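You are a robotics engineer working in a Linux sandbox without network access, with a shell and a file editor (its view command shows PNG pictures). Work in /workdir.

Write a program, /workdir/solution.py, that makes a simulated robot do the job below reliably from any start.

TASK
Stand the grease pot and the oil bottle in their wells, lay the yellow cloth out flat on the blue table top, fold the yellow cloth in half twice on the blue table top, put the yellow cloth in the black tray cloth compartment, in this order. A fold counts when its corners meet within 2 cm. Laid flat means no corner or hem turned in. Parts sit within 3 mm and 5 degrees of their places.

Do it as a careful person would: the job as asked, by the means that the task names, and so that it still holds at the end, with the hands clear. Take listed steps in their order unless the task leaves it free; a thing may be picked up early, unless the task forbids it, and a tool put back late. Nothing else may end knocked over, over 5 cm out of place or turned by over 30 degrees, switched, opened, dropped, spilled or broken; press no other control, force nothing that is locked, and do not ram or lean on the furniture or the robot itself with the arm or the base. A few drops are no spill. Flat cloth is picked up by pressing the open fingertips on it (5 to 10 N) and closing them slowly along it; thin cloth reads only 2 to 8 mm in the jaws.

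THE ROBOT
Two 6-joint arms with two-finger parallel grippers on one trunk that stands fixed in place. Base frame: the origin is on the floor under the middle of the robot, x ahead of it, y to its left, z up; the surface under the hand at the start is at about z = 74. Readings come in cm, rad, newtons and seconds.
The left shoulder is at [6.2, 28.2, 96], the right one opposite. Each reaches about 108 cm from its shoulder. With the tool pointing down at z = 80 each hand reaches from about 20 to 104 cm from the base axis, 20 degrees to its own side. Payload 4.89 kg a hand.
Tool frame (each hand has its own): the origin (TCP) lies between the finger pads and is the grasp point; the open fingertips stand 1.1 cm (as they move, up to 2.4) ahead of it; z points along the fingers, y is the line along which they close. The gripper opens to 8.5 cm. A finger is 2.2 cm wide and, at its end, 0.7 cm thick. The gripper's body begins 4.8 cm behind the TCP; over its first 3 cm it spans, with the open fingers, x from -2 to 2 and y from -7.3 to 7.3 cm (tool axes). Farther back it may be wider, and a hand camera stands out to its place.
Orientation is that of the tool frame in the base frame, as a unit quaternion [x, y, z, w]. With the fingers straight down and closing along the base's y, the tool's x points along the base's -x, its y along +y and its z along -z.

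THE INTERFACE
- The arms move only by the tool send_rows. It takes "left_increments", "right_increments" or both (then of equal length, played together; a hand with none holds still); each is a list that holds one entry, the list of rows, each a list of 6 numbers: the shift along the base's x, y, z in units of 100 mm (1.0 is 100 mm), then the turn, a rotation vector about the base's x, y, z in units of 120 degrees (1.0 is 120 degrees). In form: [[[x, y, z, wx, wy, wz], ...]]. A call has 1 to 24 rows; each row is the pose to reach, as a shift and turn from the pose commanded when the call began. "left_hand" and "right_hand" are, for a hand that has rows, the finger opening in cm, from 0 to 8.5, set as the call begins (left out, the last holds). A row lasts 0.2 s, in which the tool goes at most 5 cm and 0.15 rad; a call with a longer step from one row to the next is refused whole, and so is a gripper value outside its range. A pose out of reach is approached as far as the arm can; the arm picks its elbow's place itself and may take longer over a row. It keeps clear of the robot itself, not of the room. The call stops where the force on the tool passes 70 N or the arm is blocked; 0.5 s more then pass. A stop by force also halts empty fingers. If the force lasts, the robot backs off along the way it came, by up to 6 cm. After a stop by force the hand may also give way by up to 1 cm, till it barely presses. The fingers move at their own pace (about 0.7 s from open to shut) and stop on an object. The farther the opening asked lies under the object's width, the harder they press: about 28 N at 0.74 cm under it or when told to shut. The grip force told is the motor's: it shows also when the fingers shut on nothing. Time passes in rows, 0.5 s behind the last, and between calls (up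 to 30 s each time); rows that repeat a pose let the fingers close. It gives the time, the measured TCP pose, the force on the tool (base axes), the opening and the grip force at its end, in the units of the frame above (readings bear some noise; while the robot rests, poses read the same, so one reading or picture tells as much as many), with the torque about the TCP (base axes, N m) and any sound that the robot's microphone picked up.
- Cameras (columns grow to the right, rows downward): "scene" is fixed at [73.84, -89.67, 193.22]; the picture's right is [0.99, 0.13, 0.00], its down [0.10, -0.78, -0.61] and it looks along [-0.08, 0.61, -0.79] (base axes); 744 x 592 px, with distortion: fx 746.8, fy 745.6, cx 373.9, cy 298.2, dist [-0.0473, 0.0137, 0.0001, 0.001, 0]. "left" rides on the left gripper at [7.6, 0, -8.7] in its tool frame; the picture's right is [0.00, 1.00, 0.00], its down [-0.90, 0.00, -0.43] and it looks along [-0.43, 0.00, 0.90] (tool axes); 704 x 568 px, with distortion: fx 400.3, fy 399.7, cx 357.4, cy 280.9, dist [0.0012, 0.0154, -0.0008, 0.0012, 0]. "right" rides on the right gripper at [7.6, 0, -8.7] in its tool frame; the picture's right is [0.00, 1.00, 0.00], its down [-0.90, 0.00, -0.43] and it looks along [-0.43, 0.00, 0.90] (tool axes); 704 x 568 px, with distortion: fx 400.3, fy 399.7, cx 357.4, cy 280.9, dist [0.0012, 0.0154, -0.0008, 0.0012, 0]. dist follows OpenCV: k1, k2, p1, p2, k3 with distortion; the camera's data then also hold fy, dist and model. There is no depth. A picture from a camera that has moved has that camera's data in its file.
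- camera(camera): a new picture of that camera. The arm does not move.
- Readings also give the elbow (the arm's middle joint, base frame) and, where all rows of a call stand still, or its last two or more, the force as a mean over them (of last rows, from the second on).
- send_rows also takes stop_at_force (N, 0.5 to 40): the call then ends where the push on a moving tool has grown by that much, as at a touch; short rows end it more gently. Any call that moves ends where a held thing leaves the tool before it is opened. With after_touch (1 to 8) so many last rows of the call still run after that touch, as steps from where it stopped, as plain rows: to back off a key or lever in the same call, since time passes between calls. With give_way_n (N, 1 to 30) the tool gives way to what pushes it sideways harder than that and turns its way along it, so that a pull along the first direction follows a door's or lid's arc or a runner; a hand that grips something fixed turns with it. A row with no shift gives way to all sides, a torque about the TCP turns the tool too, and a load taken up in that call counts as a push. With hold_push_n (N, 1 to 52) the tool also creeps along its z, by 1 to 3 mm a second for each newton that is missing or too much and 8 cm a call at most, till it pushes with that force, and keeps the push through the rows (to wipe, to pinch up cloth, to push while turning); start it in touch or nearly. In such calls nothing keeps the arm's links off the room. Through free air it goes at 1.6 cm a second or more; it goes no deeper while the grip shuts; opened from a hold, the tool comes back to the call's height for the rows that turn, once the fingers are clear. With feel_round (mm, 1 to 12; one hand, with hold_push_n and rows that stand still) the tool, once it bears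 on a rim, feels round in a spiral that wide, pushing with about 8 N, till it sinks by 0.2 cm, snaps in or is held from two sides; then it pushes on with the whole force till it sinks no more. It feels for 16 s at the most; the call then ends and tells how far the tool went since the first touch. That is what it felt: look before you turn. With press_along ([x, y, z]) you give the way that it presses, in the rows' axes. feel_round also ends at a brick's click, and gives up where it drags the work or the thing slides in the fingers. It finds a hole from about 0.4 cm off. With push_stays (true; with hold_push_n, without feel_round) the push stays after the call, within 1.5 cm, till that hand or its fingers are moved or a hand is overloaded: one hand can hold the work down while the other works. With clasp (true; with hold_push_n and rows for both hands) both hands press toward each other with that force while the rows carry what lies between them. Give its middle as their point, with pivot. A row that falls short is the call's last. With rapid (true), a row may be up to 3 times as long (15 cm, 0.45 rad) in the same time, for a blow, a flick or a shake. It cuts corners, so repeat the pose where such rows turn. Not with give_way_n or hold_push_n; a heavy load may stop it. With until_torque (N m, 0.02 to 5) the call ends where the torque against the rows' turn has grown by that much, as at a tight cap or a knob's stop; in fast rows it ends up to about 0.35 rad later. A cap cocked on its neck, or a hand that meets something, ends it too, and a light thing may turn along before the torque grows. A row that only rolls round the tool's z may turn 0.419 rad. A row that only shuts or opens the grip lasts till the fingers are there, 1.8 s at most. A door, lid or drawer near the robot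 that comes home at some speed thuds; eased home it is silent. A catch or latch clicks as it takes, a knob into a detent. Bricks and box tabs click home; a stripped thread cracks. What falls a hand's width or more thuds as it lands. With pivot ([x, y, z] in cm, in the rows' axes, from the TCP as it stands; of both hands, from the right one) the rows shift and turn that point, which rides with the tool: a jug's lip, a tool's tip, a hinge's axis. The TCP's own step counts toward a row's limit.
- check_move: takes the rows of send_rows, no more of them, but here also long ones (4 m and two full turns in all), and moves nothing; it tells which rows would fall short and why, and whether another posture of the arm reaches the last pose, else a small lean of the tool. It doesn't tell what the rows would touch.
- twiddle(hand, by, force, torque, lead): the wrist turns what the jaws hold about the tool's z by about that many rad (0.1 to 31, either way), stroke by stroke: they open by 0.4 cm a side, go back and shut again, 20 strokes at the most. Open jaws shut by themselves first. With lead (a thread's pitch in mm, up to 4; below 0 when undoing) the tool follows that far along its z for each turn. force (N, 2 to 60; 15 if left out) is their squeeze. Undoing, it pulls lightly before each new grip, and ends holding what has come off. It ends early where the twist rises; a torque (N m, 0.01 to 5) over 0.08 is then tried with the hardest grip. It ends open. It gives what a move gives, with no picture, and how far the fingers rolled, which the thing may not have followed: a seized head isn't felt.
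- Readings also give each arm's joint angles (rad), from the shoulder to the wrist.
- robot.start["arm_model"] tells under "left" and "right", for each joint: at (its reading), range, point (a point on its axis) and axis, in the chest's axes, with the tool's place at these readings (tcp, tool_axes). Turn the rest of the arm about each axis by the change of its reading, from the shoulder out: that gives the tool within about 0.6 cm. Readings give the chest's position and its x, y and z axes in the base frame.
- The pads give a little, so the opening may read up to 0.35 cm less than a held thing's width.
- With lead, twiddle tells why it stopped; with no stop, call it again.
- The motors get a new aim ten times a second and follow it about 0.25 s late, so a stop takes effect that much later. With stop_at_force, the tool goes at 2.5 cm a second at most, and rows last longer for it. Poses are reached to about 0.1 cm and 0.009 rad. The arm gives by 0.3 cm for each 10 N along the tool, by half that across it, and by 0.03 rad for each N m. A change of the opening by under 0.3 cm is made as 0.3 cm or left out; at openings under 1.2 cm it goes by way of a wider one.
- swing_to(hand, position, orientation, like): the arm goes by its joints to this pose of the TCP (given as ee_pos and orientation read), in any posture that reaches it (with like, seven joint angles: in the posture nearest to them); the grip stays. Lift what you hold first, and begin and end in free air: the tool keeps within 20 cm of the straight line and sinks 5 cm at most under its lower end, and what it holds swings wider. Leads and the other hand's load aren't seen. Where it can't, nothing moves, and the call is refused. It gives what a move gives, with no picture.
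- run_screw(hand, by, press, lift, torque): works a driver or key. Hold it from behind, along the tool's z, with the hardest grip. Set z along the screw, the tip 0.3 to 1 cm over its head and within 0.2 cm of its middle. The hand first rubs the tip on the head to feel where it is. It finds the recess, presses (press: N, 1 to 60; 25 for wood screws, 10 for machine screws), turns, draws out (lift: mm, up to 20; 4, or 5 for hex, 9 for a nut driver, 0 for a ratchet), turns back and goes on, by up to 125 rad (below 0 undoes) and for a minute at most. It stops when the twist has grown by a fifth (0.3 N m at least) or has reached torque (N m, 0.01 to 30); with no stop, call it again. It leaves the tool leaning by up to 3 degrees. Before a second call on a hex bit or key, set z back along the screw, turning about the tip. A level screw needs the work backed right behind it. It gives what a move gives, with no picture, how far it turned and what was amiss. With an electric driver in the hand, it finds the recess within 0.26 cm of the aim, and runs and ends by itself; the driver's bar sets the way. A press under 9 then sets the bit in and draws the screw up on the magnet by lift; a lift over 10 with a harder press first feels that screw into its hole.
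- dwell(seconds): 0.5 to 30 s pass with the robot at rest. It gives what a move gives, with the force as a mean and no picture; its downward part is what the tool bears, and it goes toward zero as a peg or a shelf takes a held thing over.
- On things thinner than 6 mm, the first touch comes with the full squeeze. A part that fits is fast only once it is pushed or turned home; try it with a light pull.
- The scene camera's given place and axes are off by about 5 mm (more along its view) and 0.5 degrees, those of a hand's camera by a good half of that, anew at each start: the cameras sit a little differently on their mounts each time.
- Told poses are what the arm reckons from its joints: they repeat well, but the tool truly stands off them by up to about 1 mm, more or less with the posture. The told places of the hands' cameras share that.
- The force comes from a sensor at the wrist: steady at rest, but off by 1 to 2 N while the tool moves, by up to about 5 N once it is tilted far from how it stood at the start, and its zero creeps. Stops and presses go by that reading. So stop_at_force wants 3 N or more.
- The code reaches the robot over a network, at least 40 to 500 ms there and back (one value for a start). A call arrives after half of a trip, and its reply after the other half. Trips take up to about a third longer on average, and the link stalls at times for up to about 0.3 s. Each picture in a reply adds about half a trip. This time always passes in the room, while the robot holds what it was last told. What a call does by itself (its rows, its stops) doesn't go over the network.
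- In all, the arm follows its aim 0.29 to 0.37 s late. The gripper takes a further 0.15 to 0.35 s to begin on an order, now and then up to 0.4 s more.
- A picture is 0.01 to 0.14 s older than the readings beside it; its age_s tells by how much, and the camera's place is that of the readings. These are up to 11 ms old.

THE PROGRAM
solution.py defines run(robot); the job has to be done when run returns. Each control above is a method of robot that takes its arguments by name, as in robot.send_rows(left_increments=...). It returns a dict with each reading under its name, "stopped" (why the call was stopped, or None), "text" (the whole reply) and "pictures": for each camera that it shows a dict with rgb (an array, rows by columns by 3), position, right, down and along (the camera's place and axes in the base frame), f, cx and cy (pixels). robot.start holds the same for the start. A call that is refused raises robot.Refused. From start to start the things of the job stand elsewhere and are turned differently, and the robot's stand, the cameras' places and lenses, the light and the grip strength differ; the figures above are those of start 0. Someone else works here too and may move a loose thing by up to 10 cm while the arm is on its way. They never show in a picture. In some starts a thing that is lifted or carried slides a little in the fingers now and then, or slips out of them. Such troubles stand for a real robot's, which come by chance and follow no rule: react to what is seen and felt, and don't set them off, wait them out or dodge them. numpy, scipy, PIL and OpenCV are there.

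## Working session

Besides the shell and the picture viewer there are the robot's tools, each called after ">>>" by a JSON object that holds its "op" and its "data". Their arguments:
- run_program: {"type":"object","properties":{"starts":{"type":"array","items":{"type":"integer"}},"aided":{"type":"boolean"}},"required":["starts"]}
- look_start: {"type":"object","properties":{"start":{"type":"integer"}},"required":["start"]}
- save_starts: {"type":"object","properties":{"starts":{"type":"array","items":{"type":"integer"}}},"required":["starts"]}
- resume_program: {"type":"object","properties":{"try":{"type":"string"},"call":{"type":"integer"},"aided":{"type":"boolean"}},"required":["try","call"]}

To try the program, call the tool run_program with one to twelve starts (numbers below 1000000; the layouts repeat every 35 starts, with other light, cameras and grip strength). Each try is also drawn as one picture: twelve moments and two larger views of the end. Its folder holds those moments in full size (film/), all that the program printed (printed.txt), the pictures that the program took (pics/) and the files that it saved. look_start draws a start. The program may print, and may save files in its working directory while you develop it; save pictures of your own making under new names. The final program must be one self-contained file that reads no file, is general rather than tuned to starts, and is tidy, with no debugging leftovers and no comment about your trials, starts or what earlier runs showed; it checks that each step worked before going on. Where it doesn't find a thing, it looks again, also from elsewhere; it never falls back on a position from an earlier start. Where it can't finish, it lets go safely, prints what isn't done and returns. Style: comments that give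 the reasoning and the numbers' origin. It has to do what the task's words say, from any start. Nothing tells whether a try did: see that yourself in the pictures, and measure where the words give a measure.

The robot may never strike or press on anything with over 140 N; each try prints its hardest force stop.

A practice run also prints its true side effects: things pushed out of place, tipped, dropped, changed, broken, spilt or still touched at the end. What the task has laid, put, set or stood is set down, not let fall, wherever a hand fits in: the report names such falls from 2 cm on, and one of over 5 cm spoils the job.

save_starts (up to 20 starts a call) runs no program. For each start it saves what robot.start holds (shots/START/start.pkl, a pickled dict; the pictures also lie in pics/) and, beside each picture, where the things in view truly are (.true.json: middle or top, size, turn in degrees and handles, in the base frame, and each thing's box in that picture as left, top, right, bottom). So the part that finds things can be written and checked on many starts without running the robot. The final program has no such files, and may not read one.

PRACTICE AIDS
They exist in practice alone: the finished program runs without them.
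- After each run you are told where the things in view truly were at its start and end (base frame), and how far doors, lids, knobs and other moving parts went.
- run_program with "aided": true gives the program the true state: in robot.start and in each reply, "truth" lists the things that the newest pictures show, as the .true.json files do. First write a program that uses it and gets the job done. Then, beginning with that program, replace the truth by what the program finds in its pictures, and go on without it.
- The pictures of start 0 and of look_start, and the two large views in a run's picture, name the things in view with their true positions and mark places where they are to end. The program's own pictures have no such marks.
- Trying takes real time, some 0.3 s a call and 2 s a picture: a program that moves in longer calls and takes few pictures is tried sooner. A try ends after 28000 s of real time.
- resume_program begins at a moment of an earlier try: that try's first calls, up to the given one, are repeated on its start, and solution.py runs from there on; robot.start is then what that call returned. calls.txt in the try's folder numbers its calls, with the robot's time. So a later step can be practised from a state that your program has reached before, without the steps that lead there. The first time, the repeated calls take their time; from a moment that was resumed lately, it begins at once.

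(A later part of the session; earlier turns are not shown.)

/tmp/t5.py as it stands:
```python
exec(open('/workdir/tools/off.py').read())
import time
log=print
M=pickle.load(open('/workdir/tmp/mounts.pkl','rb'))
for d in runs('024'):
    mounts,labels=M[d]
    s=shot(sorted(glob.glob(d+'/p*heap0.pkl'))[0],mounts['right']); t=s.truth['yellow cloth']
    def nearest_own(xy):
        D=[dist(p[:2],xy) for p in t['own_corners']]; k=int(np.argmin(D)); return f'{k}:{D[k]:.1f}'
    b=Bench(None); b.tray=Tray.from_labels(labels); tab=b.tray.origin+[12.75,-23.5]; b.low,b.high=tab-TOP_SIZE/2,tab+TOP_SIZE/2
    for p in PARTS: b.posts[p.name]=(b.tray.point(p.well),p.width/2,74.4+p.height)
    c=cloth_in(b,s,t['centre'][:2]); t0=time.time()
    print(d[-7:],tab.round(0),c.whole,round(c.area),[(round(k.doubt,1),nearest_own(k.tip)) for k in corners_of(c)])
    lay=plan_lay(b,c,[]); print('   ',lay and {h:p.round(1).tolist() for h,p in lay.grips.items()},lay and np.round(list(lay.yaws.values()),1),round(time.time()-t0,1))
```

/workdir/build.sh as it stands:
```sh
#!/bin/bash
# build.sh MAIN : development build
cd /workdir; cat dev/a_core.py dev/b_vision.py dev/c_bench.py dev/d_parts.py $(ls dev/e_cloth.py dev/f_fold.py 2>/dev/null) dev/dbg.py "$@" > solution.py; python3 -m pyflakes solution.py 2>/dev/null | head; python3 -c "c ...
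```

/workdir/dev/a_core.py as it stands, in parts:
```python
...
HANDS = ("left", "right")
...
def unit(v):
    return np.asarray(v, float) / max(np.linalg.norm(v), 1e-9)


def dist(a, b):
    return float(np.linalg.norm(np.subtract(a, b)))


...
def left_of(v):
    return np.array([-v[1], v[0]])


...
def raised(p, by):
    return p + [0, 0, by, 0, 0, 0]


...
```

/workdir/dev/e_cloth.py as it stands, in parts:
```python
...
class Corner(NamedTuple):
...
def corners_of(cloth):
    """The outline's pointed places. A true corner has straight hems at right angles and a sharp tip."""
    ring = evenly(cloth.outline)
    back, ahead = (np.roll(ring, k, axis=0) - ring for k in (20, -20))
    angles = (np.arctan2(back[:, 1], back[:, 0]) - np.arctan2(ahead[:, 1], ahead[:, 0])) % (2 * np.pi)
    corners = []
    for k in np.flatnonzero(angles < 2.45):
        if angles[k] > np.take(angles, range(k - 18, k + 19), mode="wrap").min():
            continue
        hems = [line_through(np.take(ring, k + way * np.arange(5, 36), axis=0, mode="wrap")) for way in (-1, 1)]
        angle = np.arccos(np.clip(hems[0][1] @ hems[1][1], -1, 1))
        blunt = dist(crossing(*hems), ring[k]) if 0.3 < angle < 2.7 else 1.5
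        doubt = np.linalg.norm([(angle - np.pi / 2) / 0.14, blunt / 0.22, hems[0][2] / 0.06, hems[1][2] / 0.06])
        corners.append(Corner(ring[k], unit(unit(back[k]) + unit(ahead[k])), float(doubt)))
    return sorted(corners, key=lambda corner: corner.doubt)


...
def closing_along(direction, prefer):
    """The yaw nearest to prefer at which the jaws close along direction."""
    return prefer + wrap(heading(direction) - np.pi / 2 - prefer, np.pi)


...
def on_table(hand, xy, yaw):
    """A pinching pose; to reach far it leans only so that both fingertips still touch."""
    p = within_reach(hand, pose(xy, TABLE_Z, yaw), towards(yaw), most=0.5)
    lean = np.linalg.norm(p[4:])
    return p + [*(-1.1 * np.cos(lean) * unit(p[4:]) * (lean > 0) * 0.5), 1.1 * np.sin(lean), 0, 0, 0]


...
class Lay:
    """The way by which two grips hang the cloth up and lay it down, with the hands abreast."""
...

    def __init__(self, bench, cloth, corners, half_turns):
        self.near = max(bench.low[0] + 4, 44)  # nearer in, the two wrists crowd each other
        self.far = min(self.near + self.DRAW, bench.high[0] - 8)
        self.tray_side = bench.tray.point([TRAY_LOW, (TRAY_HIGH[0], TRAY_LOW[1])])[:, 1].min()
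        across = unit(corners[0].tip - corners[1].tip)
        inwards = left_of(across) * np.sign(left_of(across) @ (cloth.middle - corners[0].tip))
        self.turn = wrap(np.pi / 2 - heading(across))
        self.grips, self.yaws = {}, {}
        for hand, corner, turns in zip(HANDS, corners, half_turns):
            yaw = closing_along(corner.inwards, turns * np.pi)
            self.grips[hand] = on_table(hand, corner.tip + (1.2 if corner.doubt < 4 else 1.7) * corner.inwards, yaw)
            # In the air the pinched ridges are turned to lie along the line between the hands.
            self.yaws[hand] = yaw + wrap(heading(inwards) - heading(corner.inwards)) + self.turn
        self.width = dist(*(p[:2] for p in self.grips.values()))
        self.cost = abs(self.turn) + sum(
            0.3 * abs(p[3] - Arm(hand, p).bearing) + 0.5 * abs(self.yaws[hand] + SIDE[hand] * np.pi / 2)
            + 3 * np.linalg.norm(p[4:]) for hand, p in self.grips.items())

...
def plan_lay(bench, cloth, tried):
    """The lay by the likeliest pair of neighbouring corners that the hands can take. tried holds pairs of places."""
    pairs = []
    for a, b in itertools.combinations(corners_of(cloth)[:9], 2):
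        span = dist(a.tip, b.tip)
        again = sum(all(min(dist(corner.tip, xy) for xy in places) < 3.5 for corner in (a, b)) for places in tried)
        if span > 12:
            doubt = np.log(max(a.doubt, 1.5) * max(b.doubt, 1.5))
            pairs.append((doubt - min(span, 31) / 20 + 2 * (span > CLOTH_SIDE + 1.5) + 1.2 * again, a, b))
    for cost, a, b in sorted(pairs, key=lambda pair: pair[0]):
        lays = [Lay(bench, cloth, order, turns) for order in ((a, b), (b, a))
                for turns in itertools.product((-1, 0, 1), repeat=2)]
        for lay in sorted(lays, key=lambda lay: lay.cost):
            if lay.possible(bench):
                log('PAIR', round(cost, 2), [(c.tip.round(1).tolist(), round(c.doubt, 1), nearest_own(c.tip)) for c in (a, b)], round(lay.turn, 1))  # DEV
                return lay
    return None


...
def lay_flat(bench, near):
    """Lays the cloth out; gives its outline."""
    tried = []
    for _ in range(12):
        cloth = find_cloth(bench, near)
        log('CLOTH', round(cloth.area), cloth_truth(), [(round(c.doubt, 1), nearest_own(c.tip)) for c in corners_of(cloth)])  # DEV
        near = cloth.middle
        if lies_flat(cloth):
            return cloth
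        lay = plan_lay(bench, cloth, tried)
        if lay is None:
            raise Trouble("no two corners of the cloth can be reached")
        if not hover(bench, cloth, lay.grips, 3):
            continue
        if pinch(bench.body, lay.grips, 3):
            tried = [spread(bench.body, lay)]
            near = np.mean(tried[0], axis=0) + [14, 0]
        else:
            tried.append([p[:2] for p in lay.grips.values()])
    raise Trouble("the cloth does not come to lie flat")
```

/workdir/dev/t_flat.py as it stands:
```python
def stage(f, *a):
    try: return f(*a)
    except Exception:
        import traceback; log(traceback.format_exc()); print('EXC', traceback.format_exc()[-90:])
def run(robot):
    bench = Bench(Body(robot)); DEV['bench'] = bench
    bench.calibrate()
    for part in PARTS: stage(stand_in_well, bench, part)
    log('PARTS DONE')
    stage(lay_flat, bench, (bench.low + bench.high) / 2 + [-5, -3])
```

```bash
cd /workdir && python3 - <<'EOF'
s=open('dev/e_cloth.py').read()
s=s.replace('''    return sorted(corners, key=lambda corner: corner.doubt)
''','''    # Any bulge will do where no corner can be had.
    for k in np.flatnonzero(angles < 3.1):
        if all(dist(ring[k], corner.tip) > 4 for corner in corners):
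            corners.append(Corner(ring[k], unit(left_of(ahead[k] - back[k])), 12.0))
    return sorted(corners, key=lambda corner: corner.doubt)
''')
s=s.replace('''    def __init__(self, bench, cloth, corners, half_turns):
        self.near = max(bench.low[0] + 4, 44)  # nearer in, the two wrists crowd each other
        self.far = min(self.near + self.DRAW, bench.high[0] - 8)
''','''    def __init__(self, bench, cloth, corners, styles):
        """styles gives for each hand the half turns of its wrist, and how far its jaws are askew to the corner."""
        # Nearer in than 44 cm the wrists crowd each other; the knuckles need 9 cm to the wall.
        self.far = min(max(bench.low[0] + 4, 44) + self.DRAW, bench.high[0] - 9)
        self.near = self.far - self.DRAW
''')
s=s.replace('''        for hand, corner, turns in zip(HANDS, corners, half_turns):
            yaw = closing_along(corner.inwards, turns * np.pi)
            self.grips[hand] = on_table(hand, corner.tip + (1.2 if corner.doubt < 4 else 1.7) * corner.inwards, yaw)
''','''        for hand, corner, (half_turns, skew) in zip(HANDS, corners, styles):
            yaw = closing_along(corner.inwards, half_turns * np.pi)
            self.grips[hand] = on_table(hand, corner.tip + (1.2 if corner.doubt < 4 else 1.7) * corner.inwards, yaw + skew)
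''')
s=s.replace('''        self.cost = abs(self.turn) + sum(
''','''        self.cost = abs(self.turn) + 2 * sum(abs(skew) for _, skew in styles) + sum(
''')
s=s.replace('''        lays = [Lay(bench, cloth, order, turns) for order in ((a, b), (b, a))
                for turns in itertools.product((-1, 0, 1), repeat=2)]
''','''        styles = list(itertools.product((-1, 0, 1), (-0.5, 0, 0.5)))
        lays = [Lay(bench, cloth, order, both) for order in ((a, b), (b, a)) for both in itertools.product(styles, repeat=2)]
''')
s=s.replace("corners_of(cloth)[:9], 2)","corners_of(cloth)[:14], 2)")
s=s.replace("for c in corners_of(cloth)])  # DEV","for c in corners_of(cloth) if c.doubt != 12])  # DEV")
s=s.replace("return p + [*(-1.1 * np.cos(lean) * unit(p[4:]) * (lean > 0) * 0.5), 1.1 * np.sin(lean), 0, 0, 0]","return raised(p, 1.1 * np.sin(lean))")
open('dev/e_cloth.py','w').write(s)
EOF
./build.sh dev/t_flat.py; sed -i 's/for k in corners_of(c)\])/for k in corners_of(c)][:0])/' /tmp/t5.py; python3 /tmp/t5.py
```

```text
_start0 [65. -1.] True 292 []
PAIR 1.78 [([59.3, -11.8], 1.3, '3:0.3'), ([50.1, 8.4], 12.0, '2:3.9')] -0.4
    {'left': [51.5, 7.4, 74.0, -2.2, 0.0, 0.0], 'right': [59.0, -10.6, 74.0, 0.3, 0.0, 0.0]} [-1.6 -1.6] 0.9
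_start1 [ 55. -11.] True 215 []
PAIR 2.33 [([54.9, -27.0], 4.7, '0:0.7'), ([51.2, -11.3], 4.8, '2:0.3')] -0.2
    {'left': [49.9, -12.4, 74.0, -0.9, 0.0, 0.0], 'right': [53.5, -26.1, 74.0, 1.0, 0.0, 0.0]} [-1.6  1.6] 0.5
_start6 [60.  4.] True 243 []
PAIR 1.59 [([47.2, -11.3], 1.2, '3:0.2'), ([57.5, 8.7], 10.0, '2:0.1')] 0.5
    {'left': [55.9, 8.1, 74.0, -1.2, 0.0, 0.0], 'right': [47.6, -10.2, 74.0, 2.8, 0.0, 0.0]} [1.6 1.6] 0.3
_start7 [80. -6.] True 251 []
PAIR 0.72 [([69.6, -22.8], 0.9, '3:0.2'), ([85.3, -14.7], 3.3, '0:2.7')] 1.1
    {'left': [84.1, -14.5, 74.3, -1.2, 0.1, -0.3], 'right': [69.9, -21.6, 74.0, 0.2, 0.0, 0.0]} [-1.6  1.6] 0.2
start12 [70. -6.] True 248 []
PAIR 0.7 [([61.5, -17.1], 2.0, '3:0.9'), ([66.7, 4.7], 3.1, '2:0.2')] 0.2
    {'left': [66.4, 3.5, 74.0, -0.7, 0.0, 0.0], 'right': [61.7, -15.9, 74.0, 2.9, 0.0, 0.0]} [1.6 1.6] 0.1
start13 [ 75. -11.] True 232 []
PAIR 1.76 [([66.1, -28.6], 3.4, '3:0.2'), ([80.0, -19.2], 3.9, '0:2.9')] 1.0
    {'left': [78.8, -19.2, 74.3, -1.5, 0.0, -0.3], 'right': [66.2, -27.4, 74.0, 0.4, 0.0, 0.0]} [-1.6  1.6] 0.2
start24 [ 75. -31.] True 241 []
PAIR 1.08 [([58.4, -46.8], 0.9, '3:0.2'), ([60.7, -26.8], 5.4, '2:7.1')] 0.1
    {'left': [61.3, -28.4, 74.0, -2.8, 0.0, 0.0], 'right': [58.6, -45.6, 74.0, -0.2, 0.0, 0.0]} [-1.6 -1.6] 0.2
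start25 [ 55. -31.] True 263 []
PAIR 1.13 [([45.4, -44.3], 1.1, '3:0.3'), ([55.6, -36.2], 3.9, '0:2.8')] 0.9
    {'left': [54.9, -35.3, 74.1, -2.0, -0.0, -0.1], 'right': [45.0, -43.1, 74.0, 0.3, 0.0, 0.0]} [-1.6  1.6] 0.2
start33 [80.  4.] True 263 []
PAIR -0.33 [([66.7, -10.4], 1.1, '3:0.1'), ([64.4, 12.3], 1.4, '2:0.2')] -0.1
    {'left': [64.2, 11.1, 74.0, -2.8, 0.0, 0.0], 'right': [66.5, -9.2, 74.0, 0.2, 0.0, 0.0]} [-1.6 -1.6] 0.1
```

>>> {"op": "run_program", "data": {"starts": [70,71,74,75,76,77,82,83,94,95,99,103], "aided": true}}

```text
start 70: the program ran to its end; ended at 298 s after 146 calls; force stops 0; side effects: none; picture: runs/026_start70/film.png
truly, at the start (base frame, cm): grease pot middle [77.4, 27.9, 76.7], turned -50.0 degrees; oil bottle middle [69.3, 19.3, 78.2], turned 151.0 degrees; yellow cloth middle [59.3, -0.4, 76.1], its own corners [[68.7, -2.6, 74.4], [59.7, 1.5, 74.1], [52.6, 11.4, 75.2], [59.2, -12.0, 74.1]], 30% lying open; black tray cloth compartment top [52.0, 22.2, 74.4], turned 90.0 degrees; red tape gun middle [50.2, 54.4, 76.9], turned 10.0 degrees; order label middle [69.3, 72.0, 81.5], turned -90.0 degrees; label feeder middle [71.9, 72.0, 77.7], turned -90.0 degrees; black tray middle [48.8, 22.2, 75.5], turned -90.0 degrees; brown carton right top flap middle [55.3, 75.0, 74.5], turned to -0.0 degrees (shut 90.0, open 0.0)
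truly, at the end (base frame, cm): grease pot middle [37.7, 24.0, 77.1], turned -46.0 degrees; oil bottle middle [37.7, 18.3, 78.6], turned 122.0 degrees; yellow cloth middle [58.7, -12.2, 74.2], its own corners [[42.9, 3.5, 74.1], [42.8, -27.2, 74.8], [74.3, -28.0, 74.1], [74.1, 2.7, 74.4]], 97% lying open; blue table top top [64.8, -1.3, 74.0], turned 90.0 degrees; black tray cloth compartment top [52.1, 22.2, 74.4], turned 90.0 degrees; red tape gun middle [50.2, 54.4, 76.9], turned 10.0 degrees
truly, parts that move: brown carton right top flap turns from 90 (shut) to 0 (open) degrees: -0 at the start, -0 to -0 on the way, -0 at the end

start 71: the program ran to its end; ended at 475 s after 226 calls; force stops 1, the hardest at 70 N; side effects: none; picture: runs/026_start71/film.png
truly, at the start (base frame, cm): grease pot middle [65.4, 21.1, 76.7], turned 43.0 degrees; oil bottle middle [62.7, 13.9, 78.2], turned -33.0 degrees; yellow cloth middle [46.7, -20.1, 76.3], its own corners [[54.6, -27.6, 74.1], [48.2, -17.4, 74.1], [51.0, -11.0, 74.1], [36.1, -27.6, 74.1]], 24% lying open; blue table top top [54.8, -11.3, 74.0], turned 90.0 degrees; black tray cloth compartment top [42.0, 12.2, 74.4], turned 90.0 degrees; black tray middle [38.8, 12.2, 75.5], turned -90.0 degrees; red tape gun middle [40.2, 44.4, 76.9], turned 10.0 degrees; order label middle [59.3, 62.0, 81.5], turned -90.0 degrees; thumb nut middle [64.0, -58.5, 76.3], turned -90.0 degrees; copper choke middle [56.5, -58.5, 75.8], turned -90.0 degrees; label feeder middle [61.9, 62.0, 77.7], turned -90.0 degrees; copper choke middle [49.5, -58.5, 75.8], turned -90.0 degrees
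truly, at the end (base frame, cm): grease pot middle [27.6, 14.0, 77.1], turned 54.0 degrees; oil bottle middle [27.7, 8.2, 78.6], turned -29.0 degrees; yellow cloth middle [57.7, -21.4, 74.2], its own corners [[73.4, -37.1, 74.8], [42.2, -36.5, 74.7], [42.2, -6.2, 75.2], [72.4, -6.7, 75.3]], 98% lying open; blue table top top [54.8, -11.3, 74.0], turned 90.0 degrees; black tray cloth compartment top [42.0, 12.2, 74.4], turned 90.0 degrees; red tape gun middle [40.2, 44.4, 76.9], turned 10.0 degrees; order label middle [59.3, 62.0, 81.5], turned -90.0 degrees
truly, parts that move: brown carton right wall turns from 90 (shut) to 0 (open) degrees: 2 at the start, 2 to 2 on the way, 2 at the end; brown carton back wall turns from 90 (shut) to 0 (open) degrees: 178 at the start, 178 to 178 on the way, 178 at the end; brown carton right bottom flap turns from 90 (shut) to 0 (open) degrees: -0 at the start, -0 to -0 on the way, -0 at the end; brown carton back bottom flap turns from 90 (shut) to 0 (open) degrees: 0 at the start, 0 to 0 on the way, 0 at the end; brown carton back top flap turns from 90 (shut) to 0 (open) degrees: 0 at the start, 0 to 0 on the way, 0 at the end; brown carton right top flap turns from 90 (shut) to 0 (open) degrees: -0 at the start, -0 to -0 on the way, -0 at the end

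start 74: the program ran to its end; ended at 405 s after 221 calls; force stops 0; side effects: none; picture: runs/026_start74/film.png
truly, at the start (base frame, cm): grease pot middle [59.0, 25.7, 76.7], turned -156.0 degrees; oil bottle middle [63.6, 17.4, 78.2], turned -92.0 degrees; yellow cloth middle [51.9, -3.8, 76.0], its own corners [[62.3, -6.4, 74.1], [51.1, -2.3, 74.1], [50.5, 7.0, 78.1], [47.9, -15.6, 74.1]], 25% lying open; blue table top top [54.8, -1.3, 74.0], turned 90.0 degrees; black tray cloth compartment top [42.0, 22.2, 74.4], turned 90.0 degrees; black tray middle [38.8, 22.2, 75.5], turned -90.0 degrees; thumb nut middle [64.0, -48.5, 76.3], turned -90.0 degrees; copper choke middle [56.5, -48.5, 75.8], turned -90.0 degrees; red tape gun middle [40.2, 54.4, 76.9], turned 10.0 degrees; thumb nut middle [64.0, -54.5, 76.3], turned -90.0 degrees; order label middle [59.3, 72.0, 81.5], turned -90.0 degrees
truly, at the end (base frame, cm): grease pot middle [27.7, 24.0, 77.1], turned 137.0 degrees; oil bottle middle [27.6, 18.2, 78.6], turned -88.0 degrees; yellow cloth middle [60.7, 6.7, 75.5], its own corners [[69.2, 12.9, 74.1], [72.8, 0.3, 76.9], [68.8, 0.8, 74.2], [44.2, 6.8, 74.7]], 33% lying open; blue table top top [54.8, -1.3, 74.0], turned 90.0 degrees; black tray cloth compartment top [42.0, 22.2, 74.4], turned 90.0 degrees; black tray middle [38.8, 22.2, 75.5], turned -90.0 degrees
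EXC cloth does not come to lie flat")
<run_path>.Trouble: the cloth does not come to lie flat

start 75: the program ran to its end; ended at 564 s after 285 calls; force stops 0; side effects: none; picture: runs/026_start75/film.png
truly, at the start (base frame, cm): grease pot middle [95.0, 15.4, 76.7], turned 84.0 degrees; oil bottle middle [85.5, 17.2, 78.2], turned 25.0 degrees; yellow cloth middle [66.2, -10.6, 76.1], its own corners [[75.9, -11.7, 74.6], [66.2, -9.1, 74.1], [66.3, -3.9, 75.5], [64.5, -23.3, 74.1]], 26% lying open; blue table top top [74.8, -11.3, 74.0], turned 90.0 degrees; black tray cloth compartment top [62.0, 12.2, 74.4], turned 90.0 degrees; red tape gun middle [60.2, 44.4, 76.9], turned 10.0 degrees; black tray middle [58.8, 12.2, 75.5], turned -90.0 degrees; copper choke middle [69.5, -58.5, 75.8], turned -90.0 degrees; order label middle [79.3, 62.0, 81.5], turned -90.0 degrees; copper choke middle [76.5, -58.5, 75.8], turned -90.0 degrees
truly, at the end (base frame, cm): grease pot middle [47.7, 14.0, 77.1], turned 46.0 degrees; oil bottle middle [47.7, 8.2, 78.6], turned 28.0 degrees; yellow cloth middle [53.4, -19.4, 74.4], its own corners [[64.9, -1.2, 74.5], [68.5, -30.7, 74.5], [42.8, -37.3, 75.4], [47.4, -10.0, 74.3]], 79% lying open; blue table top top [74.8, -11.3, 74.0], turned 90.0 degrees; black tray cloth compartment top [62.0, 12.2, 74.4], turned 90.0 degrees; black tray middle [58.8, 12.2, 75.5], turned -90.0 degrees; copper choke middle [69.5, -58.5, 75.8], turned -90.0 degrees; brush clip middle [69.5, -64.7, 75.5], turned -90.0 degrees; copper choke middle [76.5, -58.5, 75.8], turned -90.0 degrees; motor bearing middle [69.5, -71.0, 75.3], turned -90.0 degrees; motor brush middle [76.5, -64.7, 75.7], turned -90.0 degrees
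truly, parts that move: brown carton right bottom flap turns from 90 (shut) to 0 (open) degrees: -0 at the start, -0 to -0 on the way, -0 at the end; brown carton back bottom flap turns from 90 (shut) to 0 (open) degrees: 0 at the start, 0 to 0 on the way, 0 at the end
EXC cloth does not come to lie flat")
<run_path>.Trouble: the cloth does not come to lie flat

start 76: the program ran to its end; ended at 205 s after 112 calls; force stops 0; side effects: none; picture: runs/026_start76/film.png
truly, at the start (base frame, cm): grease pot middle [68.5, 34.6, 76.7], turned -163.0 degrees; oil bottle middle [62.9, 15.2, 78.2], turned -131.0 degrees; yellow cloth middle [54.5, -0.6, 76.3], its own corners [[62.7, -4.2, 74.4], [55.3, 0.9, 74.1], [57.4, 8.7, 75.5], [47.2, -11.5, 74.1]], 24% lying open; blue table top top [59.8, 3.7, 74.0], turned 90.0 degrees; black tray cloth compartment top [47.0, 27.2, 74.4], turned 90.0 degrees; red tape gun middle [45.2, 59.4, 76.9], turned 10.0 degrees; black tray middle [43.8, 27.2, 75.5], turned -90.0 degrees; order label middle [64.3, 77.0, 81.5], turned -90.0 degrees; label feeder middle [66.9, 77.0, 77.7], turned -90.0 degrees
truly, at the end (base frame, cm): grease pot middle [32.7, 29.1, 77.1], turned -159.0 degrees; oil bottle middle [32.6, 23.3, 78.6], turned 173.0 degrees; yellow cloth middle [58.1, -4.2, 74.1], its own corners [[43.1, -21.1, 74.1], [43.1, 9.2, 74.8], [72.4, 12.6, 74.9], [73.2, -17.6, 75.3]], 98% lying open; blue table top top [59.8, 3.7, 74.0], turned 90.0 degrees; black tray cloth compartment top [47.0, 27.2, 74.4], turned 90.0 degrees; red tape gun middle [45.2, 59.4, 76.9], turned 10.0 degrees

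start 77: the program ran to its end; ended at 249 s after 127 calls; force stops 0; side effects: none; picture: runs/026_start77/film.png
truly, at the start (base frame, cm): grease pot middle [89.0, 2.1, 76.7], turned 73.0 degrees; oil bottle middle [99.8, 23.8, 78.2], turned 102.0 degrees; yellow cloth middle [76.1, -11.9, 76.3], its own corners [[83.4, -16.6, 74.7], [75.8, -11.0, 74.1], [79.2, -4.3, 76.3], [69.4, -22.9, 74.1]], 25% lying open; blue table top top [79.8, -6.3, 74.0], turned 90.0 degrees; black tray cloth compartment top [67.0, 17.2, 74.4], turned 90.0 degrees; red tape gun middle [65.2, 49.4, 76.9], turned 10.0 degrees; black tray middle [63.8, 17.2, 75.5], turned -90.0 degrees; order label middle [84.3, 67.0, 81.5], turned -90.0 degrees; label feeder middle [86.9, 67.0, 77.7], turned -90.0 degrees; brown carton right top flap middle [70.3, 70.0, 74.5], turned to -0.0 degrees (shut 90.0, open 0.0)
truly, at the end (base frame, cm): grease pot middle [52.6, 19.0, 77.1], turned 58.0 degrees; yellow cloth middle [76.1, -11.9, 76.3], its own corners [[83.4, -16.6, 74.7], [75.8, -11.0, 74.1], [79.2, -4.3, 76.3], [69.4, -22.9, 74.1]], 25% lying open; black tray cloth compartment top [67.0, 17.2, 74.4], turned 90.0 degrees; copper choke middle [74.5, -53.5, 75.8], turned -90.0 degrees; copper choke middle [81.5, -53.5, 75.8], turned -90.0 degrees; thumb nut middle [89.0, -53.5, 76.3], turned -90.0 degrees; black tray middle [63.7, 17.2, 75.5], turned -90.0 degrees; brush clip middle [74.5, -59.7, 75.5], turned -90.0 degrees; motor brush middle [81.5, -59.7, 75.7], turned -90.0 degrees; thumb nut middle [89.0, -59.5, 76.3], turned -90.0 degrees; motor parts board middle [82.0, -63.0, 75.3], turned -90.0 degrees
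truly, parts that move: brown carton right top flap turns from 90 (shut) to 0 (open) degrees: -0 at the start, -0 to -0 on the way, -0 at the end
EXC cloth does not come to lie flat")
<run_path>.Trouble: the cloth does not come to lie flat

start 82: the program ran to its end; ended at 625 s after 302 calls; force stops 0; side effects: none; picture: runs/026_start82/film.png
truly, at the start (base frame, cm): grease pot middle [90.8, 20.4, 76.7], turned 110.0 degrees; oil bottle middle [85.9, 14.0, 78.2], turned 37.0 degrees; yellow cloth middle [67.2, -6.3, 76.2], its own corners [[75.8, -10.6, 74.6], [67.9, -4.8, 74.1], [66.8, 4.8, 74.1], [61.2, -16.2, 74.1]], 26% lying open; blue table top top [69.8, -6.3, 74.0], turned 90.0 degrees; black tray cloth compartment top [57.0, 17.2, 74.4], turned 90.0 degrees; red tape gun middle [55.2, 49.4, 76.9], turned 10.0 degrees; black tray middle [53.8, 17.2, 75.5], turned -90.0 degrees; copper choke middle [71.5, -53.5, 75.8], turned -90.0 degrees; thumb nut middle [79.0, -53.5, 76.3], turned -90.0 degrees; copper choke middle [64.5, -53.5, 75.8], turned -90.0 degrees; thumb nut middle [79.0, -59.5, 76.3], turned -90.0 degrees; motor brush middle [71.5, -59.7, 75.7], turned -90.0 degrees; motor parts board middle [72.0, -63.0, 75.3], turned -90.0 degrees
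truly, at the end (base frame, cm): grease pot middle [42.7, 19.0, 77.1], turned 105.0 degrees; oil bottle middle [42.7, 13.2, 78.6], turned 41.0 degrees; yellow cloth middle [58.0, -17.9, 74.2], its own corners [[74.2, -2.8, 74.1], [71.9, -32.6, 74.1], [41.6, -32.3, 74.1], [42.8, -1.9, 74.2]], 99% lying open; blue table top top [69.8, -6.3, 74.0], turned 90.0 degrees; black tray cloth compartment top [57.1, 17.2, 74.4], turned 90.0 degrees; black tray middle [53.8, 17.2, 75.5], turned -90.0 degrees; copper choke middle [64.5, -53.5, 75.8], turned -90.0 degrees; brush clip middle [64.5, -59.7, 75.5], turned -90.0 degrees; copper choke middle [71.5, -53.5, 75.8], turned -90.0 degrees; motor brush middle [71.5, -59.7, 75.7], turned -90.0 degrees; motor bearing middle [64.5, -66.0, 75.3], turned -90.0 degrees; thumb nut middle [79.0, -53.5, 76.3], turned -90.0 degrees; motor parts board middle [72.0, -63.0, 75.3], turned -90.0 degrees; motor brush middle [71.5, -65.5, 75.7], turned -90.0 degrees
truly, parts that move: brown carton right bottom flap turns from 90 (shut) to 0 (open) degrees: -0 at the start, -0 to -0 on the way, -0 at the end
EXC cloth does not come to lie flat")
<run_path>.Trouble: the cloth does not come to lie flat

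start 83: the program ran to its end; ended at 290 s after 152 calls; force stops 0; side effects: none; picture: runs/026_start83/film.png
truly, at the start (base frame, cm): grease pot middle [82.4, 19.5, 76.7], turned 118.0 degrees; oil bottle middle [85.1, 0.2, 78.2], turned -71.0 degrees; yellow cloth middle [70.9, -16.8, 76.2], its own corners [[78.9, -21.8, 74.4], [71.0, -15.5, 74.1], [73.9, -11.1, 75.5], [66.0, -28.8, 74.1]], 24% lying open; blue table top top [74.8, -11.3, 74.0], turned 90.0 degrees; black tray cloth compartment top [62.0, 12.2, 74.4], turned 90.0 degrees; brown carton back bottom flap middle [47.9, 68.0, 75.1], turned to 0.0 degrees (shut 90.0, open 0.0); copper choke middle [69.5, -58.5, 75.8], turned -90.0 degrees; brown carton back wall middle [56.8, 68.0, 75.1], turned to 178.0 degrees (shut 90.0, open 0.0); copper choke middle [76.5, -58.5, 75.8], turned -90.0 degrees; brush clip middle [69.5, -64.7, 75.5], turned -90.0 degrees; thumb nut middle [84.0, -58.5, 76.3], turned -90.0 degrees; red tape gun middle [60.2, 44.4, 76.9], turned 10.0 degrees; brown carton back top flap middle [65.7, 68.0, 75.1], turned to 0.0 degrees (shut 90.0, open 0.0); brown carton front bottom flap middle [47.9, 84.0, 74.2], turned to 0.0 degrees (shut 90.0, open 0.0); motor brush middle [76.5, -64.7, 75.7], turned -90.0 degrees; brown carton left bottom flap middle [48.3, 87.0, 74.8], turned to 0.0 degrees (shut 90.0, open 0.0)
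truly, at the end (base frame, cm): grease pot middle [47.7, 14.1, 77.1], turned 27.0 degrees; oil bottle middle [47.7, 8.3, 78.6], turned -78.0 degrees; yellow cloth middle [57.8, -20.3, 74.2], its own corners [[42.5, -36.4, 74.2], [42.8, -6.6, 74.9], [72.9, -3.8, 74.1], [73.1, -34.4, 75.7]], 98% lying open; blue table top top [74.8, -11.3, 74.0], turned 90.0 degrees; black tray cloth compartment top [62.0, 12.2, 74.4], turned 90.0 degrees
truly, parts that move: brown carton back bottom flap turns from 90 (shut) to 0 (open) degrees: 0 at the start, 0 to 0 on the way, 0 at the end; brown carton back wall turns from 90 (shut) to 0 (open) degrees: 178 at the start, 178 to 178 on the way, 178 at the end; brown carton back top flap turns from 90 (shut) to 0 (open) degrees: 0 at the start, 0 to 0 on the way, 0 at the end; brown carton front bottom flap turns from 90 (shut) to 0 (open) degrees: 0 at the start, 0 to 0 on the way, 0 at the end; brown carton left bottom flap turns from 90 (shut) to 0 (open) degrees: 0 at the start, 0 to 0 on the way, 0 at the end; brown carton right bottom flap turns from 90 (shut) to 0 (open) degrees: -0 at the start, -0 to -0 on the way, -0 at the end

start 94: the program ran to its end; ended at 508 s after 228 calls; force stops 0; side effects: none; picture: runs/026_start94/film.png
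truly, at the start (base frame, cm): grease pot middle [84.0, 0.8, 76.7], turned -2.0 degrees; oil bottle middle [82.9, -14.8, 78.2], turned 90.0 degrees; yellow cloth middle [63.5, -35.8, 76.2], its own corners [[70.8, -41.0, 74.3], [63.4, -35.2, 74.1], [66.4, -31.0, 76.7], [58.2, -46.9, 74.1]], 25% lying open; blue table top top [74.8, -31.3, 74.0], turned 90.0 degrees; black tray cloth compartment top [62.1, -7.8, 74.4], turned 90.0 degrees; brown carton back bottom flap middle [47.9, 48.0, 75.1], turned to 0.0 degrees (shut 90.0, open 0.0); brown carton back wall middle [56.8, 48.0, 75.1], turned to 178.0 degrees (shut 90.0, open 0.0); brown carton front bottom flap middle [47.9, 64.0, 74.2], turned to 0.0 degrees (shut 90.0, open 0.0); brown carton left bottom flap middle [48.3, 67.0, 74.8], turned to 0.0 degrees (shut 90.0, open 0.0); brown carton middle [56.8, 64.0, 74.2], turned -90.0 degrees; brown carton left wall middle [56.8, 67.0, 74.8], turned to 2.0 degrees (shut 90.0, open 0.0); brown carton back top flap middle [65.7, 48.0, 75.1], turned to 0.0 degrees (shut 90.0, open 0.0); brown carton front top flap middle [65.7, 64.0, 74.2], turned to 0.0 degrees (shut 90.0, open 0.0); brown carton left top flap middle [65.3, 67.0, 74.8], turned to 0.0 degrees (shut 90.0, open 0.0); red tape gun middle [60.2, 24.4, 76.9], turned 10.0 degrees; order label middle [79.3, 42.0, 81.5], turned -90.0 degrees
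truly, at the end (base frame, cm): grease pot middle [47.6, -6.0, 77.1], turned -7.0 degrees; oil bottle middle [47.8, -11.8, 78.6], turned 85.0 degrees; yellow cloth middle [57.6, -41.9, 74.2], its own corners [[42.0, -57.0, 74.1], [43.5, -27.3, 75.1], [73.1, -26.3, 74.1], [72.2, -57.1, 75.4]], 99% lying open; blue table top top [74.8, -31.3, 74.0], turned 90.0 degrees; black tray cloth compartment top [62.1, -7.8, 74.4], turned 90.0 degrees; brown carton back bottom flap middle [47.9, 48.0, 75.1], turned to 0.0 degrees (shut 90.0, open 0.0)
truly, parts that move: brown carton back bottom flap turns from 90 (shut) to 0 (open) degrees: 0 at the start, 0 to 0 on the way, 0 at the end; brown carton back wall turns from 90 (shut) to 0 (open) degrees: 178 at the start, 178 to 178 on the way, 178 at the end; brown carton front bottom flap turns from 90 (shut) to 0 (open) degrees: 0 at the start, 0 to 0 on the way, 0 at the end; brown carton left bottom flap turns from 90 (shut) to 0 (open) degrees: 0 at the start, 0 to 0 on the way, 0 at the end; brown carton left wall turns from 90 (shut) to 0 (open) degrees: 2 at the start, 2 to 2 on the way, 2 at the end; brown carton back top flap turns from 90 (shut) to 0 (open) degrees: 0 at the start, 0 to 0 on the way, 0 at the end; brown carton front top flap turns from 90 (shut) to 0 (open) degrees: 0 at the start, 0 to 0 on the way, 0 at the end; brown carton left top flap turns from 90 (shut) to 0 (open) degrees: 0 at the start, 0 to 0 on the way, 0 at the end

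start 95: the program ran to its end; ended at 274 s after 149 calls; force stops 0; side effects: none; picture: runs/026_start95/film.png
truly, at the start (base frame, cm): grease pot middle [70.3, -22.7, 76.7], turned -179.0 degrees; oil bottle middle [68.0, 1.1, 78.2], turned -7.0 degrees; yellow cloth middle [45.7, -32.2, 76.1], its own corners [[56.3, -33.5, 74.1], [44.7, -30.7, 74.1], [42.1, -21.6, 74.9], [45.5, -44.5, 74.1]], 26% lying open; blue table top top [54.8, -31.3, 74.0], turned 90.0 degrees; black tray cloth compartment top [42.1, -7.8, 74.4], turned 90.0 degrees; order label middle [59.3, 42.0, 81.5], turned -90.0 degrees; label feeder middle [61.9, 42.0, 77.7], turned -90.0 degrees; brown carton back top flap middle [45.7, 48.0, 75.1], turned to 0.0 degrees (shut 90.0, open 0.0); brown carton front top flap middle [45.7, 64.0, 74.2], turned to 0.0 degrees (shut 90.0, open 0.0); carton leaflet middle [74.6, 70.0, 87.3], turned -90.0 degrees; brown carton left top flap middle [45.3, 67.0, 74.8], turned to 0.0 degrees (shut 90.0, open 0.0); red tape gun middle [40.2, 24.4, 76.9], turned 10.0 degrees; copper choke middle [49.5, -78.5, 75.8], turned -90.0 degrees; copper choke middle [56.5, -78.5, 75.8], turned -90.0 degrees; thumb nut middle [64.0, -78.5, 76.3], turned -90.0 degrees
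truly, at the end (base frame, cm): grease pot middle [27.6, -5.9, 77.1], turned -171.0 degrees; oil bottle middle [27.7, -11.7, 78.6], turned -4.0 degrees; yellow cloth middle [45.7, -32.2, 76.1], its own corners [[56.3, -33.5, 74.1], [44.7, -30.7, 74.1], [42.1, -21.6, 74.9], [45.5, -44.5, 74.1]], 26% lying open; blue table top top [54.8, -31.3, 74.0], turned 90.0 degrees; black tray cloth compartment top [42.0, -7.8, 74.4], turned 90.0 degrees; black tray middle [38.8, -7.8, 75.5], turned -90.0 degrees
truly, parts that move: brown carton back top flap turns from 90 (shut) to 0 (open) degrees: 0 at the start, 0 to 0 on the way, 0 at the end; brown carton front top flap turns from 90 (shut) to 0 (open) degrees: 0 at the start, 0 to 0 on the way, 0 at the end; brown carton left top flap turns from 90 (shut) to 0 (open) degrees: 0 at the start, 0 to 0 on the way, 0 at the end; brown carton back wall turns from 90 (shut) to 0 (open) degrees: 178 at the start, 178 to 178 on the way, 178 at the end; brown carton back bottom flap turns from 90 (shut) to 0 (open) degrees: 0 at the start, 0 to 0 on the way, 0 at the end; brown carton right wall turns from 90 (shut) to 0 (open) degrees: 2 at the start, 2 to 2 on the way, 2 at the end; brown carton right bottom flap turns from 90 (shut) to 0 (open) degrees: -0 at the start, -0 to -0 on the way, -0 at the end; brown carton right top flap turns from 90 (shut) to 0 (open) degrees: -0 at the start, -0 to -0 on the way, -0 at the end
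EXC cloth does not come to lie flat")
<run_path>.Trouble: the cloth does not come to lie flat

start 99: the program ran to its end; ended at 221 s after 128 calls; force stops 0; side effects: none; picture: runs/026_start99/film.png
truly, at the start (base frame, cm): grease pot middle [62.0, 20.4, 76.7], turned -65.0 degrees; oil bottle middle [58.8, 13.2, 78.2], turned -120.0 degrees; yellow cloth middle [52.6, -1.3, 76.2], its own corners [[60.9, -5.4, 74.8], [52.6, -0.5, 74.1], [53.7, 3.9, 77.4], [47.2, -11.7, 74.1]], 25% lying open; blue table top top [54.8, -1.3, 74.0], turned 90.0 degrees; black tray cloth compartment top [42.0, 22.2, 74.4], turned 90.0 degrees; red tape gun middle [40.2, 54.4, 76.9], turned 10.0 degrees; black tray middle [38.8, 22.2, 75.5], turned -90.0 degrees; order label middle [59.3, 72.0, 81.5], turned -90.0 degrees; thumb nut middle [64.0, -48.5, 76.3], turned -90.0 degrees; copper choke middle [56.5, -48.5, 75.8], turned -90.0 degrees; copper choke middle [49.5, -48.5, 75.8], turned -90.0 degrees; label feeder middle [61.9, 72.0, 77.7], turned -90.0 degrees
truly, at the end (base frame, cm): grease pot middle [27.6, 24.0, 77.1], turned -61.0 degrees; oil bottle middle [27.7, 18.1, 78.6], turned -167.0 degrees; yellow cloth middle [55.5, -13.2, 74.2], its own corners [[70.7, -29.4, 74.1], [71.2, 2.0, 74.3], [41.3, 2.4, 75.2], [39.5, -27.7, 74.1]], 97% lying open; blue table top top [54.8, -1.3, 74.0], turned 90.0 degrees; black tray cloth compartment top [42.0, 22.2, 74.4], turned 90.0 degrees; red tape gun middle [40.2, 54.4, 76.9], turned 10.0 degrees

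start 103: the program crashed; ended at 12 s after 12 calls; force stops 0; side effects: none; picture: runs/026_start103/film.png
truly, at the start (base frame, cm): grease pot middle [92.5, 10.7, 76.7], turned -43.0 degrees; oil bottle middle [92.2, 21.5, 78.2], turned 82.0 degrees; yellow cloth middle [67.7, 2.1, 76.1], its own corners [[76.9, 1.8, 74.2], [66.9, 3.4, 74.1], [64.4, 12.5, 74.1], [66.8, -10.4, 74.1]], 26% lying open; blue table top top [79.8, 3.7, 74.0], turned 90.0 degrees; black tray cloth compartment top [67.0, 27.2, 74.4], turned 90.0 degrees; black tray middle [63.8, 27.2, 75.5], turned -90.0 degrees; copper choke middle [74.5, -43.5, 75.8], turned -90.0 degrees; copper choke middle [81.5, -43.5, 75.8], turned -90.0 degrees; brush clip middle [74.5, -49.7, 75.5], turned -90.0 degrees; thumb nut middle [89.0, -43.5, 76.3], turned -90.0 degrees; motor brush middle [81.5, -49.7, 75.7], turned -90.0 degrees; red tape gun middle [65.2, 59.4, 76.9], turned 10.0 degrees; thumb nut middle [89.0, -49.5, 76.3], turned -90.0 degrees; motor bearing middle [74.5, -56.0, 75.3], turned -90.0 degrees; motor parts board middle [82.0, -53.0, 75.3], turned -90.0 degrees; motor brush middle [81.5, -55.5, 75.7], turned -90.0 degrees
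truly, at the end (base frame, cm): grease pot middle [92.5, 10.7, 76.7], turned -43.0 degrees; oil bottle middle [92.2, 21.5, 78.2], turned 82.0 degrees; yellow cloth middle [67.7, 2.1, 76.1], its own corners [[76.9, 1.8, 74.2], [66.9, 3.4, 74.1], [64.4, 12.5, 74.1], [66.8, -10.4, 74.1]], 26% lying open; blue table top top [79.8, 3.7, 74.0], turned 90.0 degrees; black tray cloth compartment top [67.0, 27.2, 74.4], turned 90.0 degrees
Traceback (most recent call last):
  File "solution.py", line 1087, in run
    bench.calibrate()
    ~~~~~~~~~~~~~~~^^
  File "solution.py", line 541, in calibrate
    near, sightings = self.survey(), []
                      ~~~~~~~~~~~^^
  File "solution.py", line 536, in survey
    raise Trouble("the blue top with the tray is not to be seen")
<run_path>.Trouble: the blue top with the tray is not to be seen
```

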